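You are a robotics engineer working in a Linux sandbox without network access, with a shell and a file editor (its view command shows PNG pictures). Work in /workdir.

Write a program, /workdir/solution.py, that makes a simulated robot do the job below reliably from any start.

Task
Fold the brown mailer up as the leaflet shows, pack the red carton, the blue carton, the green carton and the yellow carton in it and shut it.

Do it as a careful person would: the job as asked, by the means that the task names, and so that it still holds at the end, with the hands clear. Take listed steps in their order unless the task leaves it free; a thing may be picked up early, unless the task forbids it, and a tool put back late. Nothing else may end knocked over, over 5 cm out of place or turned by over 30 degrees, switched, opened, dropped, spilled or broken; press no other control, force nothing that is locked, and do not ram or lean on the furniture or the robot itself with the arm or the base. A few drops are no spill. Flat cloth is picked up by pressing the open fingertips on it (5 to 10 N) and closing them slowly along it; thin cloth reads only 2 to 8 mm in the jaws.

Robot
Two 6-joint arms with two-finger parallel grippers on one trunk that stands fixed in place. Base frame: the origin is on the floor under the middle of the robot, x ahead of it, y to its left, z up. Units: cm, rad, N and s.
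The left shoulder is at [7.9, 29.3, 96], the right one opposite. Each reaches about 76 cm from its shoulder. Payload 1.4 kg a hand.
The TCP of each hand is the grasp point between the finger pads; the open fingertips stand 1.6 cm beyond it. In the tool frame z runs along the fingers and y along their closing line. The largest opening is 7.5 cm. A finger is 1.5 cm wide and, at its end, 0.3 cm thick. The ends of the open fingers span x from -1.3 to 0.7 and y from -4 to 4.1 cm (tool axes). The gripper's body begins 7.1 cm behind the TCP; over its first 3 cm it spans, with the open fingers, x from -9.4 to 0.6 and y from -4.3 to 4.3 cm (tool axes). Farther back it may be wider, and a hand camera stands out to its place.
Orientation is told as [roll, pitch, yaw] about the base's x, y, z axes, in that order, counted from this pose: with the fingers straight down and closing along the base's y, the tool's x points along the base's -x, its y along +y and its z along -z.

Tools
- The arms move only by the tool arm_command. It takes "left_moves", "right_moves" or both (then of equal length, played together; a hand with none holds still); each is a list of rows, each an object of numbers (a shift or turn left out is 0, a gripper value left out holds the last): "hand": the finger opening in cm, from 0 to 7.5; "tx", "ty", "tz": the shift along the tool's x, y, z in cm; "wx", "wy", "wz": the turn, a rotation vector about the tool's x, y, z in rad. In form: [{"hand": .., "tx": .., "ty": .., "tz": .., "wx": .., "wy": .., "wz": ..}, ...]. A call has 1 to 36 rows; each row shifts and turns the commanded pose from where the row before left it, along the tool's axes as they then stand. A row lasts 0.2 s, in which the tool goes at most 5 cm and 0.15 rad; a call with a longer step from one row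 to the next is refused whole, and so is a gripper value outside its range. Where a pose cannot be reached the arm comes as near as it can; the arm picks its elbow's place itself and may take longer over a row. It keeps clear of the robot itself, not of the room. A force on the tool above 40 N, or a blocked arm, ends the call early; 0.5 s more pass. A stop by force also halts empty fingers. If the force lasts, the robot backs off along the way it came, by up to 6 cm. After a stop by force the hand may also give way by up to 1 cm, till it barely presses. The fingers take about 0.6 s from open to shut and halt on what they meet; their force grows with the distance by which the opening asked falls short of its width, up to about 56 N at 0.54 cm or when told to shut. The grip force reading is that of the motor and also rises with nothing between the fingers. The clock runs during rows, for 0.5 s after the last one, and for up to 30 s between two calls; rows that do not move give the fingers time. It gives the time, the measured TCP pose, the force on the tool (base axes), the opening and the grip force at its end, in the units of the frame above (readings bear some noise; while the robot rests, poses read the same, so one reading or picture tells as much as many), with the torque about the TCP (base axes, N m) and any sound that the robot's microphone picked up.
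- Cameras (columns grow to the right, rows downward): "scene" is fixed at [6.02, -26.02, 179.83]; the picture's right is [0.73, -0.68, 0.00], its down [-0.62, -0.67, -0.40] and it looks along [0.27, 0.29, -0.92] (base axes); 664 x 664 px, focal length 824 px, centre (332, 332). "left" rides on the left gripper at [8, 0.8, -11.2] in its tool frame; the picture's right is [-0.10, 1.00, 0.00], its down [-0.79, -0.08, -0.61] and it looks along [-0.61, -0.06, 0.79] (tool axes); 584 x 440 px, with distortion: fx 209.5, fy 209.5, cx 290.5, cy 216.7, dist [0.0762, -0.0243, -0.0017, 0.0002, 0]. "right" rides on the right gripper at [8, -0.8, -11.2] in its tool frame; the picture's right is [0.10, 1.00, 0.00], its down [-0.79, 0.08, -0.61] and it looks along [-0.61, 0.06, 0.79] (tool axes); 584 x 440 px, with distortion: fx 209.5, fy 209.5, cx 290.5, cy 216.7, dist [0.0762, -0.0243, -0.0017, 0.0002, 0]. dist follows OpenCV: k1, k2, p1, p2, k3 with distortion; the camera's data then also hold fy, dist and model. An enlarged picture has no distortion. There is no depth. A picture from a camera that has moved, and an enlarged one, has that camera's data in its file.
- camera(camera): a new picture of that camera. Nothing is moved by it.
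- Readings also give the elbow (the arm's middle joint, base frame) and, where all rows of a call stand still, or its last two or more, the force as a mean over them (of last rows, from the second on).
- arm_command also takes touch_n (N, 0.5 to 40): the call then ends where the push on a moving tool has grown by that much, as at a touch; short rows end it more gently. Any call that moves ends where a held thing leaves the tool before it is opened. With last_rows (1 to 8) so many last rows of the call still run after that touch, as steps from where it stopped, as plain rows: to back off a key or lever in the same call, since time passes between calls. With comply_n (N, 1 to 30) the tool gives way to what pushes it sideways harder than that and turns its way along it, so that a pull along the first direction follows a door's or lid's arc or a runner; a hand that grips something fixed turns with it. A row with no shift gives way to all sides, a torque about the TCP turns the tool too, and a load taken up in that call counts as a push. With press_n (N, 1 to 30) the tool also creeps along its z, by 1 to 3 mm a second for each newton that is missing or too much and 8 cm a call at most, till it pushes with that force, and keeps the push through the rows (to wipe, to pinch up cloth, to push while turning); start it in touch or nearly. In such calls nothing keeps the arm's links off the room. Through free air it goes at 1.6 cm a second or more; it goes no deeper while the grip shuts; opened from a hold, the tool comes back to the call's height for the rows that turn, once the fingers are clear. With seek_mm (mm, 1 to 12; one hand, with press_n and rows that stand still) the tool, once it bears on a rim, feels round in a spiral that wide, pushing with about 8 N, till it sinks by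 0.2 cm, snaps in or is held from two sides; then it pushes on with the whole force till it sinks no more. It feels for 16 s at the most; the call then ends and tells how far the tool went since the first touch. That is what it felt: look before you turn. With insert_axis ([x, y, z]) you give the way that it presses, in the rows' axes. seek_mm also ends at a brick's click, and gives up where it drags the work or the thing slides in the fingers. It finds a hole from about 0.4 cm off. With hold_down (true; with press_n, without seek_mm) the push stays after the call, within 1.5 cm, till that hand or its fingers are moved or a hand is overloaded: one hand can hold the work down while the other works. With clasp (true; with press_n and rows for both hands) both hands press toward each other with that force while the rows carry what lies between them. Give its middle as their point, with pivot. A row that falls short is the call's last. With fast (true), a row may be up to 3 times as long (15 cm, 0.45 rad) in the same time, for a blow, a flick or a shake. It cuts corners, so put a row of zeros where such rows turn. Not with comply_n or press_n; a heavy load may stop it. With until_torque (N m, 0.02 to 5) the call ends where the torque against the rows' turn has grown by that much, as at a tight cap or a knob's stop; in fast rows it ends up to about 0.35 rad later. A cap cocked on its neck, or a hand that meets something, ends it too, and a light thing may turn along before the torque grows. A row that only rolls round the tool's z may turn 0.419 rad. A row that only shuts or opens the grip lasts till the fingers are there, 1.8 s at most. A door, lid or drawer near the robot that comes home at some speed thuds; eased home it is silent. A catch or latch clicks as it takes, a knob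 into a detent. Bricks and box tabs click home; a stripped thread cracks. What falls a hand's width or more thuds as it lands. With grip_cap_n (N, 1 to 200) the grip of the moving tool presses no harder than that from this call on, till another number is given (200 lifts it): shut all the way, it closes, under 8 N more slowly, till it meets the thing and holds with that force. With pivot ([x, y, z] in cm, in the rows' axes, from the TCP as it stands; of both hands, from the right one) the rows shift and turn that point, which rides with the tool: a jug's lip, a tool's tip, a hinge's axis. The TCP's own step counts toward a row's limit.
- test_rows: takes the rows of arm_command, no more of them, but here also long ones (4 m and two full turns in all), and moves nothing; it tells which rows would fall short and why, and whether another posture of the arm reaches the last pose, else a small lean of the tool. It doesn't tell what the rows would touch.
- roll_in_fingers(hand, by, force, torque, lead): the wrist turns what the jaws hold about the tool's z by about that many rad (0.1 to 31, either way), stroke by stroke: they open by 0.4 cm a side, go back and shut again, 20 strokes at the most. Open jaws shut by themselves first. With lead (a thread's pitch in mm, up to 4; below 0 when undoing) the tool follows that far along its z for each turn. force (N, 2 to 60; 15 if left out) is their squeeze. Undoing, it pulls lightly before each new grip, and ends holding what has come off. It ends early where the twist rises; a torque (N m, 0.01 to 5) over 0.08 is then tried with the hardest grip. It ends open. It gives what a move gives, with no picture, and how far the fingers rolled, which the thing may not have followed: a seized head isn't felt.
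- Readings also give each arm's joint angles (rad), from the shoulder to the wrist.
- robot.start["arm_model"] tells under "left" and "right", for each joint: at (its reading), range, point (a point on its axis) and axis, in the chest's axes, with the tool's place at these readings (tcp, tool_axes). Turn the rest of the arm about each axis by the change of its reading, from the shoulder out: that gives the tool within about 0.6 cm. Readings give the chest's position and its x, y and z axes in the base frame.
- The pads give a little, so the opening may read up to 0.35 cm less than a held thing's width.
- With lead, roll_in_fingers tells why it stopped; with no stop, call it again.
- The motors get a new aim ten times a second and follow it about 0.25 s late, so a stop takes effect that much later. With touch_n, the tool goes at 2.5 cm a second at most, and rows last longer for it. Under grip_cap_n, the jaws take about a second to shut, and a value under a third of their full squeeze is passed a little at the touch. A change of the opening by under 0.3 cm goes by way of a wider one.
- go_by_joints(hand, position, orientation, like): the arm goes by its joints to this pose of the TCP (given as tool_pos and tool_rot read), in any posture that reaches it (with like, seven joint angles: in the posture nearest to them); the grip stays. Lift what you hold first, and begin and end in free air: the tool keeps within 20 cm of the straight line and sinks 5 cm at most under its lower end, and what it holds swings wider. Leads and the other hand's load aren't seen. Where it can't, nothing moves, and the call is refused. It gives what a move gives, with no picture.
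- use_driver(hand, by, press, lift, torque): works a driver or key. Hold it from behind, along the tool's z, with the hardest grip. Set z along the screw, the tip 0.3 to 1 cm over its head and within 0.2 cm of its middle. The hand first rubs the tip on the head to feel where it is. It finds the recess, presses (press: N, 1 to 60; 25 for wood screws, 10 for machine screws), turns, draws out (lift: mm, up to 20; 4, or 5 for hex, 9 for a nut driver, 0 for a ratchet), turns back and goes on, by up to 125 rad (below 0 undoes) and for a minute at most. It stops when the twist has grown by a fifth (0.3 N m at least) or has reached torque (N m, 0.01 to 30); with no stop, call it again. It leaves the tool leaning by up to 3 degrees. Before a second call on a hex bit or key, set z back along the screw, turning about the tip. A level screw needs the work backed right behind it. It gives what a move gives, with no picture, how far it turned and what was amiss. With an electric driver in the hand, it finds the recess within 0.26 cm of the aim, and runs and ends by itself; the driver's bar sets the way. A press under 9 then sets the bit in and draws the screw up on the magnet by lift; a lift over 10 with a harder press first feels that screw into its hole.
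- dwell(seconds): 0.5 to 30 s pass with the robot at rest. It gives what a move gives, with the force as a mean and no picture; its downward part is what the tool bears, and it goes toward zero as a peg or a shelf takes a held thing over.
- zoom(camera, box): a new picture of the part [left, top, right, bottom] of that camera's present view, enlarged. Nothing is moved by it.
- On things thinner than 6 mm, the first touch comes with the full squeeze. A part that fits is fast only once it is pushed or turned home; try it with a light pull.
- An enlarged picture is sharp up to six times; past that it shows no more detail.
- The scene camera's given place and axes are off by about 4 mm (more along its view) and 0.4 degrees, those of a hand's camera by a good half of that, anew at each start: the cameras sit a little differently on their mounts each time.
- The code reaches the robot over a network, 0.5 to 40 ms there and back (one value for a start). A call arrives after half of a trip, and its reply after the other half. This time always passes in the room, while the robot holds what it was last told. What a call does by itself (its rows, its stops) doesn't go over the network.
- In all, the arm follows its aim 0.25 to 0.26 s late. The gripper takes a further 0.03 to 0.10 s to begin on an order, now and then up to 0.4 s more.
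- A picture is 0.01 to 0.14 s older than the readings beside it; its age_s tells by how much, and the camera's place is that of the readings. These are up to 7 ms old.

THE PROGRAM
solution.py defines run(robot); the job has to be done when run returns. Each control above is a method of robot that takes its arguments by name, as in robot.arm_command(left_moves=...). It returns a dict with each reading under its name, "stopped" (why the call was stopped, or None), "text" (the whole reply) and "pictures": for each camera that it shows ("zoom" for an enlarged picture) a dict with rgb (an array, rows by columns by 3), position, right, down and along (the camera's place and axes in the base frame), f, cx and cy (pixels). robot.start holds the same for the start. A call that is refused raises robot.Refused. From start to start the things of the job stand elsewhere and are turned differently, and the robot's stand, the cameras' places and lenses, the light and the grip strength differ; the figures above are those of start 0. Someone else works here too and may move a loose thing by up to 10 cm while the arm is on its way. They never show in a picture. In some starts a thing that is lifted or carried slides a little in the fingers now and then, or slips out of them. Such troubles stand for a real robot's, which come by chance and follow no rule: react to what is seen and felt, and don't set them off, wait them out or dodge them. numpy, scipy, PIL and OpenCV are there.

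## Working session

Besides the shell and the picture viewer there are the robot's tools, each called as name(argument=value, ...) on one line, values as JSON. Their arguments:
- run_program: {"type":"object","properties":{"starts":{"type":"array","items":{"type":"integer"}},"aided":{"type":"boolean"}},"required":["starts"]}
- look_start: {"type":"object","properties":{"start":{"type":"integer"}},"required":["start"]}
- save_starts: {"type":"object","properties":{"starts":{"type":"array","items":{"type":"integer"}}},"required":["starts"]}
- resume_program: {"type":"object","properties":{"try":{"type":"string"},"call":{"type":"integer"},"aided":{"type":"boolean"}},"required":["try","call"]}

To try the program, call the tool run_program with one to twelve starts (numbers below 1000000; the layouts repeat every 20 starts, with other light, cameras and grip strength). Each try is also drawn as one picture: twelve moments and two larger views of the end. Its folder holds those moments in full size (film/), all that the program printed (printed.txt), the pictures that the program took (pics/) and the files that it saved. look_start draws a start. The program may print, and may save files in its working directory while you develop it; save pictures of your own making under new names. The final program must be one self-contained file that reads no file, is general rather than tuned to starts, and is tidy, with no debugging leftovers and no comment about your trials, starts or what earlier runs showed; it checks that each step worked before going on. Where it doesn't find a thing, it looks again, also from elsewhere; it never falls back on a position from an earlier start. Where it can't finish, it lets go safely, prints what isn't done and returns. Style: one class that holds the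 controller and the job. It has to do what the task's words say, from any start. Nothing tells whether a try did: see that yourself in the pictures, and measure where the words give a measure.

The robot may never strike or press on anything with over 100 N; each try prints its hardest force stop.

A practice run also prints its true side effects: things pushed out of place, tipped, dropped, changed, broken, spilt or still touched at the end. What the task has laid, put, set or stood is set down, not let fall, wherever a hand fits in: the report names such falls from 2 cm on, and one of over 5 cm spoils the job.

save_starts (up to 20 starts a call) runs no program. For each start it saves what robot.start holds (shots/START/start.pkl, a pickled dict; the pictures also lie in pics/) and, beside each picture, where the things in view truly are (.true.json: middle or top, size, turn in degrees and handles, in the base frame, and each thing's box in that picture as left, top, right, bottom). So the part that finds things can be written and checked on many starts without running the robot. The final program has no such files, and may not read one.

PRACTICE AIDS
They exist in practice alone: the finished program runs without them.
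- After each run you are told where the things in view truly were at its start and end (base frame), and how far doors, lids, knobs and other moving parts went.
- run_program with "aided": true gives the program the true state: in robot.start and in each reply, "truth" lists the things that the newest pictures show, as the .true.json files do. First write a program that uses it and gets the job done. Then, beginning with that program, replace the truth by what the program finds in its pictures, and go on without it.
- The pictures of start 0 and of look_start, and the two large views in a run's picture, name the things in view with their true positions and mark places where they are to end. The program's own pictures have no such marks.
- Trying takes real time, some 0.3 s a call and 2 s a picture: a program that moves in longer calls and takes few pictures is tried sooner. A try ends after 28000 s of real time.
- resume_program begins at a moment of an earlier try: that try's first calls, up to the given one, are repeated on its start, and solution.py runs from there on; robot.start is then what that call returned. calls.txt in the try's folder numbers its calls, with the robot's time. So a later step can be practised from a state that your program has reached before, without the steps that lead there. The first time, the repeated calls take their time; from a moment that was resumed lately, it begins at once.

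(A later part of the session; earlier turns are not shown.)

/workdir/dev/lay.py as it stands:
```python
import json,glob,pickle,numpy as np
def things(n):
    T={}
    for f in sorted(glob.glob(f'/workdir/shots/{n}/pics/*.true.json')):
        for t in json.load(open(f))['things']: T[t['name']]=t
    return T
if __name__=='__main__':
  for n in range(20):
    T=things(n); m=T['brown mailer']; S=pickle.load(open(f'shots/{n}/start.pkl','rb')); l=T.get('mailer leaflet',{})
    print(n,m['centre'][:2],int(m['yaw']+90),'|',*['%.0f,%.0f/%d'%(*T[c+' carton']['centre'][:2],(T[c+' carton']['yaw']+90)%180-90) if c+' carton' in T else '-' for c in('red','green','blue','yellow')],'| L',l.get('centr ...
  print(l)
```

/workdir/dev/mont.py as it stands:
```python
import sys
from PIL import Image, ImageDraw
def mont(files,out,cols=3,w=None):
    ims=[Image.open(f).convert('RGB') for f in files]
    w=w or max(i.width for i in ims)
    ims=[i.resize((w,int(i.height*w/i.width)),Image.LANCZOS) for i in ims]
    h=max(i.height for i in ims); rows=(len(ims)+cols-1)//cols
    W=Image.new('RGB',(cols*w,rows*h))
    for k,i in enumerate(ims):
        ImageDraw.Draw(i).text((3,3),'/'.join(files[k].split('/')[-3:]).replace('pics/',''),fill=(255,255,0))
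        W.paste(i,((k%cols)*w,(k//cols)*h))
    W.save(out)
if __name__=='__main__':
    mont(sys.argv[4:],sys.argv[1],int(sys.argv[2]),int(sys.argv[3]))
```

```bash
cd /workdir/dev; cat vis0.py; cat a3.py; cat ../runs/004_start14/solution.py | cut -c1-240 | tail -45; python3 -c "import mujoco; print(mujoco.__version__)"
```

```text
from scipy.optimize import least_squares
from scipy.ndimage import map_coordinates
TABLE=74.; CARD=.27
HALF=[(-9.55,0),(-9.68,.53),(-10.08,.93),(-10.62,1.08),(-10.62,8.53),(-10.43,8.53),(-10.27,10.75),(-8.83,13.22),(-5.8,13.22),(-5.42,12.85),(-5.42,8.53),(-5.15,8.53),(-5.15,8.83),(-5.28,9.4),
 (-5.28,14.38),(-4.87,14.38),(-4.56,20.31),(-1,20.31),(-.8,20.6),(.8,20.6),(1,20.31),(4.56,20.31),(4.87,14.38),(5.28,14.38),(5.28,9.4),(5.15,8.83),(5.15,8.53),(5.42,8.53),(5.42,12.85),(5.8,13.22),(8.83,13.22),(10.27,10.75),(10.43,8.53),(10.62,8.53),
 (10.62,7.75),(10.87,7.75),(11.0,8.4),(11.35,9.2),(11.85,9.9),(12.8,10.8),(13.85,11.55),(15.0,12.3),(18.25,12.3),(19.85,7.75),(20.55,7.75),(20.55,7.25),(23.15,7.25),(24.0,7.08),(24.72,6.6),(25.2,5.88),(25.37,5.03),(25.37,0)]
HALF=np.array(HALF); OUT=np.r_[HALF,(HALF*[1,-1])[-2:0:-1]]
SLOT=np.array([(-1.08,7.94),(1.08,7.94),(1.08,8.41),(-1.08,8.41)])
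def samples(step=.4):
    P=[];N=[];I=[]
    for k,poly in enumerate((OUT,SLOT,(SLOT*[1,-1])[::-1])):
        for i,(a,b) in enumerate(zip(poly,np.roll(poly,-1,0))):
            L=np.linalg.norm(b-a)
            if L<.45: continue
            n=max(1,int((L-.3)/step)); d=(b-a)/L
            for t in (np.arange(n)+.5)/n:
                p=a+d*(.15+t*(L-.3)); nn=np.array([-d[1],d[0]])
                if k==0 and cv2.pointPolygonTest(OUT.astype('f4'),tuple(p+nn*.7),False)>0: continue
                P.append(p);N.append(nn);I.append(i+1000*k)
    return np.c_[P,np.zeros(len(P))],np.c_[N,np.zeros(len(P))],np.array(I)
SP,SN,SI=samples()
def campose(pic): return np.array(pic['position'],float),Rot.from_matrix(np.array([pic['right'],pic['down'],pic['along']]).T).as_matrix()
def proj(pic,pose,P):
    X=(P-pose[0])@pose[1]; z=np.maximum(X[...,2],.5); x=X[...,0]/z; y=X[...,1]/z
    if pic.get('dist') is not None:
        k1,k2,p1,p2,k3=pic['dist']; r=np.minimum(x*x+y*y,3.3); g=1+k1*r+k2*r*r+k3*r**3
        x,y=x*g+2*p1*x*y+p2*(r+2*x*x),y*g+p1*(r+2*y*y)+2*p2*x*y
    return np.stack([x*pic['f']+pic['cx']-.5,y*pic.get('fy',pic['f'])+pic['cy']-.5],-1)
def brown(pic):
    a=pic['rgb'].astype('f4'); return (a[...,0]-a[...,2])
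def measure(pic,B,pose,P,N,rad):
    u=proj(pic,pose,P); T=np.cross([0,0,1],N); t=proj(pic,pose,P+.05*T)-u; n=np.c_[t[:,1],-t[:,0]]; n/=np.linalg.norm(n,axis=1)[:,None]+1e-9
    n*=np.sign(((proj(pic,pose,P+.05*N)-u)*n).sum(1))[:,None]
    s=np.arange(-rad-4,rad+4.01,.5); X=u[:,None]+n[:,None]*s[None,:,None]
    v=map_coordinates(B,[X[...,1],X[...,0]],order=1,cval=np.nan)
    k=np.array([1,1,1,1,1,.5,0,-.5,-1,-1,-1,-1,-1])/5.5*np.exp(-.5*(np.arange(-6,7)/4)**2)
    g=np.nan_to_num(np.lib.stride_tricks.sliding_window_view(v,13,1)@k); ss=s[6:-6]
    j=np.clip((g*np.exp(-.5*(ss/rad)**2)).argmax(1),1,len(ss)-2); i=np.arange(len(P))
    for _ in range(3): j=np.clip(j+(g[i,j+1]>g[i,j]).astype(int)-(g[i,j-1]>g[i,j]),1,len(ss)-2)
    a,b,c=g[i,j-1],g[i,j],g[i,j+1]; off=ss[j]+.5*np.clip(.5*(a-c)/(a-2*b+c-1e-9),-1,1)
    ok=(b>12)&(np.abs(off)<rad)
    return u+n*off[:,None],n,ok
def fitcam(pic,pose,P,N,rads=(30,20,12,8,5,3,3)):
    B=brown(pic)
    for rad in rads:
        m,n,ok=measure(pic,B,pose,P,N,rad)
        f=lambda x:(pose[0]+x[:3],rv(x[3:])@pose[1])
        res=lambda x:np.r_[((proj(pic,f(x),P[ok])-m[ok])*n[ok]).sum(1)]
        x=np.zeros(6)
        for it in range(4):
            r=res(x); J=np.array([(res(x+e*1e-4)-r)/1e-4 for e in np.eye(6)]).T; w=1/(1+(r/(rad/6))**2)
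            H=J.T@(J*w[:,None]); D=np.diag([1,1,1,1,1,1])*rad**2*.1
            x-=np.linalg.solve(H+D,J.T@(w*r)+D@x)
        pose=f(x)
    return pose,r,H,m[ok]
import pickle, time, numpy as np, cv2
from scipy.optimize import least_squares
from scipy.spatial.transform import Rotation as Rot
R0=np.diag([-1.,1,-1])
def rpy(r): return Rot.from_euler('xyz',r).as_matrix()@R0
def rv(v): return Rot.from_rotvec(v).as_matrix()
def logr(R): return Rot.from_matrix(R).as_rotvec()
class Bot:
    def __init__(s,robot):
        s.r=robot; s.last=robot.start; s.log=open('log.txt','w'); s.rec=[]
        s.cmd={h:s.meas(h) for h in ('left','right')}
    def say(s,*a):
        print(*a,file=s.log,flush=True)
    def meas(s,h): return np.array(s.last[h+'_tool_pos'],float),rpy(s.last[h+'_tool_rot'])
    def rows(s,h,p,R,step=4.,n=None):
        p0,Ra=s.cmd[h]; w=logr(Ra.T@R)
        n=n or int(max(1,np.ceil(np.linalg.norm(p-p0)/step),np.ceil(np.linalg.norm(w)/.14)))
        out=[]
        for k in range(n):
            t=(Ra@rv(w*k/n)).T@(p-p0)/n
            out.append(dict(zip(('tx','ty','tz','wx','wy','wz'),map(float,[*t,*(w/n)]))))
        s.cmd[h]=(np.array(p,float),R)
        return out
    def go(s,h,p,R=None,hand=None,step=4.,**kw):
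        R=s.cmd[h][1] if R is None else R
        rows=s.rows(h,np.array(p,float),R,step)
        if hand is not None: rows[0]['hand']=hand
        for k in range(0,len(rows),36):
            s.last=s.r.arm_command(**{h+'_moves':rows[k:k+36]},**kw)
        s.note(h)
    def note(s,h):
        m=s.meas(h); c=s.cmd[h]; L=s.last
        s.say('t',L['t'],h,'cmd',c[0].round(2),'err',(m[0]-c[0]).round(2),np.degrees(logr(m[1]@c[1].T)).round(1),'F',L[h+'_contact_force'],'w',L[h+'_gripper_width'],L['stopped'],list(L.get('pictures',{})))
    def keep(s,r,tag=''):
        s.rec.append((tag,{k:v for k,v in s.last.items() if k!='pictures'},r)); return r
    def zoom(s,P,rad,tag=''):
        c=s.r.start['pictures']['scene']; d=np.array(P)-c['position']; z=d@c['along']
        x=d@c['right']/z*c['f']+c['cx']; y=d@c['down']/z*c['f']+c['cy']; q=min(331,rad/z*c['f'])
        x=np.clip(x,q,664-q); y=np.clip(y,q,664-q)
        return s.keep(s.r.zoom(camera='scene',box=[int(x-q),int(y-q),int(x+q),int(y+q)]),tag)
    def save(s): pickle.dump(s.rec,open('rec.pkl','wb'))
class Chain:
    def __init__(s,m,chest=(0,0,96.)):
        k=[0,1,3,4,5,6]
        s.q0=np.array(m['at'])[k]; s.lim=np.array(m['range'])[k]
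        s.pt=np.array(m['point'])[k]+chest; a=np.array(m['axis'])[k]; s.ax=a/np.linalg.norm(a,axis=1)[:,None]
        s.p=np.array(m['tcp'])+chest; s.R=Rot.from_matrix(np.array(m['tool_axes']).T).as_matrix()
    def fk(s,q,full=False):
        R=np.eye(3); t=np.zeros(3); P=[];A=[]; Q=Rot.from_rotvec(s.ax*(q-s.q0)[:,None]).as_matrix()
        for i in range(6):
            P.append(R@s.pt[i]+t); A.append(R@s.ax[i])
            t=t+R@(s.pt[i]-Q[i]@s.pt[i]); R=R@Q[i]
        if full: return R@s.p+t,R@s.R,np.array(P),np.array(A)
        return R@s.p+t,R@s.R
    def ik(s,p,R,q=None):
        q=(s.q0 if q is None else q).copy()
        for _ in range(60):
            a,B,P,A=s.fk(q,True); e=np.r_[p-a,20*logr(R@B.T)]
            if np.abs(e).max()<1e-3: break
            J=np.r_[np.cross(A,a-P).T,20*A.T]; d=np.linalg.solve(J.T@J+.1*np.eye(6),J.T@e)
            q+=d*min(1,.4/np.abs(d).max())
        return q,(np.minimum(q-s.lim[:,0],s.lim[:,1]-q).min() if np.abs(e).max()<.01 else -9)
def grav(p,R,P,A):
    ms=[(1,1.47,(P[1]+P[2])/2),(2,.98,(P[2]+P[3])/2),(3,.47,P[4]),(4,.4,P[5]),(5,.7,p+R@[-4.4,0,-9])]
    return np.array([sum(m*.0981*((c-P[j])[0]*A[j][1]-(c-P[j])[1]*A[j][0]) for k,m,c in ms if k>=j) for j in range(6)])
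C0=np.array([35,0,74.])
def truepose(ch,x,q):
    dq=x[:6]+x[12:18]*grav(*ch.fk(q,True)); p,R=ch.fk(q+np.radians(dq)); Rb=rv(np.radians(x[21:24]))
    return Rb@(p-C0)+C0+x[18:21],Rb@R
def readpose(ch,x,p,R,q):
    Rb=rv(np.radians(x[21:24])); q,_=ch.ik(Rb.T@(p-C0-x[18:21])+C0,Rb.T@R,q)
    q=q-np.radians(x[:6]+x[12:18]*grav(*ch.fk(q-np.radians(x[:6]),True)))
    return *ch.fk(q),q,(np.minimum(q-ch.lim[:,0],ch.lim[:,1]-q).min() if _>-9 else -9)
am,D=pickle.load(open(f'dev/cal14.pkl','rb')); X={}
for h in ('left','right'):
    ch=Chain(am[h]); E=[]
    for tag,L,p0,pose,C,med,n in D:
        if tag!=h or med>.22 or n<120: continue
        p=np.array(L[h+'_tool_pos']); R=rpy(L[h+'_tool_rot']); q=ch.ik(p,R,np.array(L[h+'_joint angles'])[[0,1,3,4,5,6]])[0]
        E.append((q,R.T@(p0[0]-p),R.T@p0[1],pose))
    def res(x):
        out=[]
        for q,cp,cR,pose in E:
            p,R=truepose(ch,x,q); Rt=pose[1]@(rv(np.radians(x[9:12]))@cR).T; pt=pose[0]-Rt@(cp+x[6:9])
            out.append(np.r_[pt+Rt[:,2]*1.6-p-R[:,2]*1.6,np.degrees(logr(Rt@R.T))*.3])
        return np.array(out)
    o=least_squares(lambda x:np.r_[res(x).ravel(),x*np.r_[[.03]*6,[.3]*6,[.2]*6,[.1]*6]],np.zeros(24),method='lm')
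    X[h]=o.x.round(3).tolist(); print('#',res(o.x).std(0).round(3))
print('CAL=',X)
    def save(s): pickle.dump(s.rec,open('rec.pkl','wb'))
class Chain:
    def __init__(s,m,chest=(0,0,96.)):
        k=[0,1,3,4,5,6]
        s.q0=np.array(m['at'])[k]; s.lim=np.array(m['range'])[k]
        s.pt=np.array(m['point'])[k]+chest; a=np.array(m['axis'])[k]; s.ax=a/np.linalg.norm(a,axis=1)[:,None]
        s.p=np.array(m['tcp'])+chest; s.R=Rot.from_matrix(np.array(m['tool_axes']).T).as_matrix()
    def fk(s,q,full=False):
        R=np.eye(3); t=np.zeros(3); P=[];A=[]; Q=Rot.from_rotvec(s.ax*(q-s.q0)[:,None]).as_matrix()
        for i in range(6):
            P.append(R@s.pt[i]+t); A.append(R@s.ax[i])
            t=t+R@(s.pt[i]-Q[i]@s.pt[i]); R=R@Q[i]
        if full: return R@s.p+t,R@s.R,np.array(P),np.array(A)
        return R@s.p+t,R@s.R
    def ik(s,p,R,q=None):
        q=(s.q0 if q is None else q).copy()
        for _ in range(60):
            a,B,P,A=s.fk(q,True); e=np.r_[p-a,20*logr(R@B.T)]
            if np.abs(e).max()<1e-3: break
            J=np.r_[np.cross(A,a-P).T,20*A.T]; d=np.linalg.solve(J.T@J+.1*np.eye(6),J.T@e)
            q+=d*min(1,.4/np.abs(d).max())
        return q,(np.minimum(q-s.lim[:,0],s.lim[:,1]-q).min() if np.abs(e).max()<.01 else -9)
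def run(robot):
    b=Bot(robot); rng=np.random.default_rng(1)
    m=[t for t in robot.start['truth'] if t['name']=='brown mailer'][0]; c=np.array(m['centre'])
    b.rec.append(('start',None,robot.start))
    for h,s in (('left',1),('right',-1)): b.go(h,[25,s*48,98],rpy([0,0,s*.5]))
    b.zoom(c+[7,0,0],25,'scene')
    for h,s in (('left',1),('right',-1)):
        ch=Chain(robot.start['arm_model'][h]); n=0
        b.go(h,[35,s*15,95],R0,hand=0.)
        while n<22:
            p=c+[rng.uniform(-4,16),s*rng.uniform(-8,16),rng.uniform(7,20)]
            R=rpy([rng.uniform(-.6,.6),rng.uniform(-.5,.6),-s*.7+rng.uniform(-1.7,1.7)])
            q,mg=ch.ik(p,R)
            cam=p+R@[8,0,-11.2]; d=R@[-.3,0,.95]; hit=cam+d*(74-cam[2])/d[2]
            if mg<.15 or cam[0]<20 or (p+R@[-5,0,-20])[0]>c[0]+17 or np.linalg.norm(hit-c-[5,0,0])>9: continue
            n+=1
            b.go(h,p,R); b.keep(robot.camera(camera=h),h)
            if n%6==0:
                for d in ([1.5,0,0],[-1.5,0,0],[0,1.5,0],[0,-1.5,0]):
                    b.go(h,p+d,R,step=.5); b.go(h,p,R,step=.5); b.keep(robot.camera(camera=h),h)
        b.go(h,[35,s*15,95],R0)
        b.go(h,[25,s*48,98],rpy([0,0,s*.5]))
    b.save()
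3.10.0
```

```bash
cd /workdir/dev; python3 mont.py /tmp/m.png 4 400 $(for i in 0 1 2 3 5 7 9 10 12 14 17 19; do echo ../shots/$i/pics/000_scene.png; done); python3 lay.py | cut -c1-200
```

```text
Traceback (most recent call last):
  File "/workdir/dev/lay.py", line 9, in <module>
    T=things(n); m=T['brown mailer']; S=pickle.load(open(f'shots/{n}/start.pkl','rb')); l=T.get('mailer leaflet',{})
                                                    ~~~~^^^^^^^^^^^^^^^^^^^^^^^^^^^^^
FileNotFoundError: [Errno 2] No such file or directory: 'shots/0/start.pkl'
```

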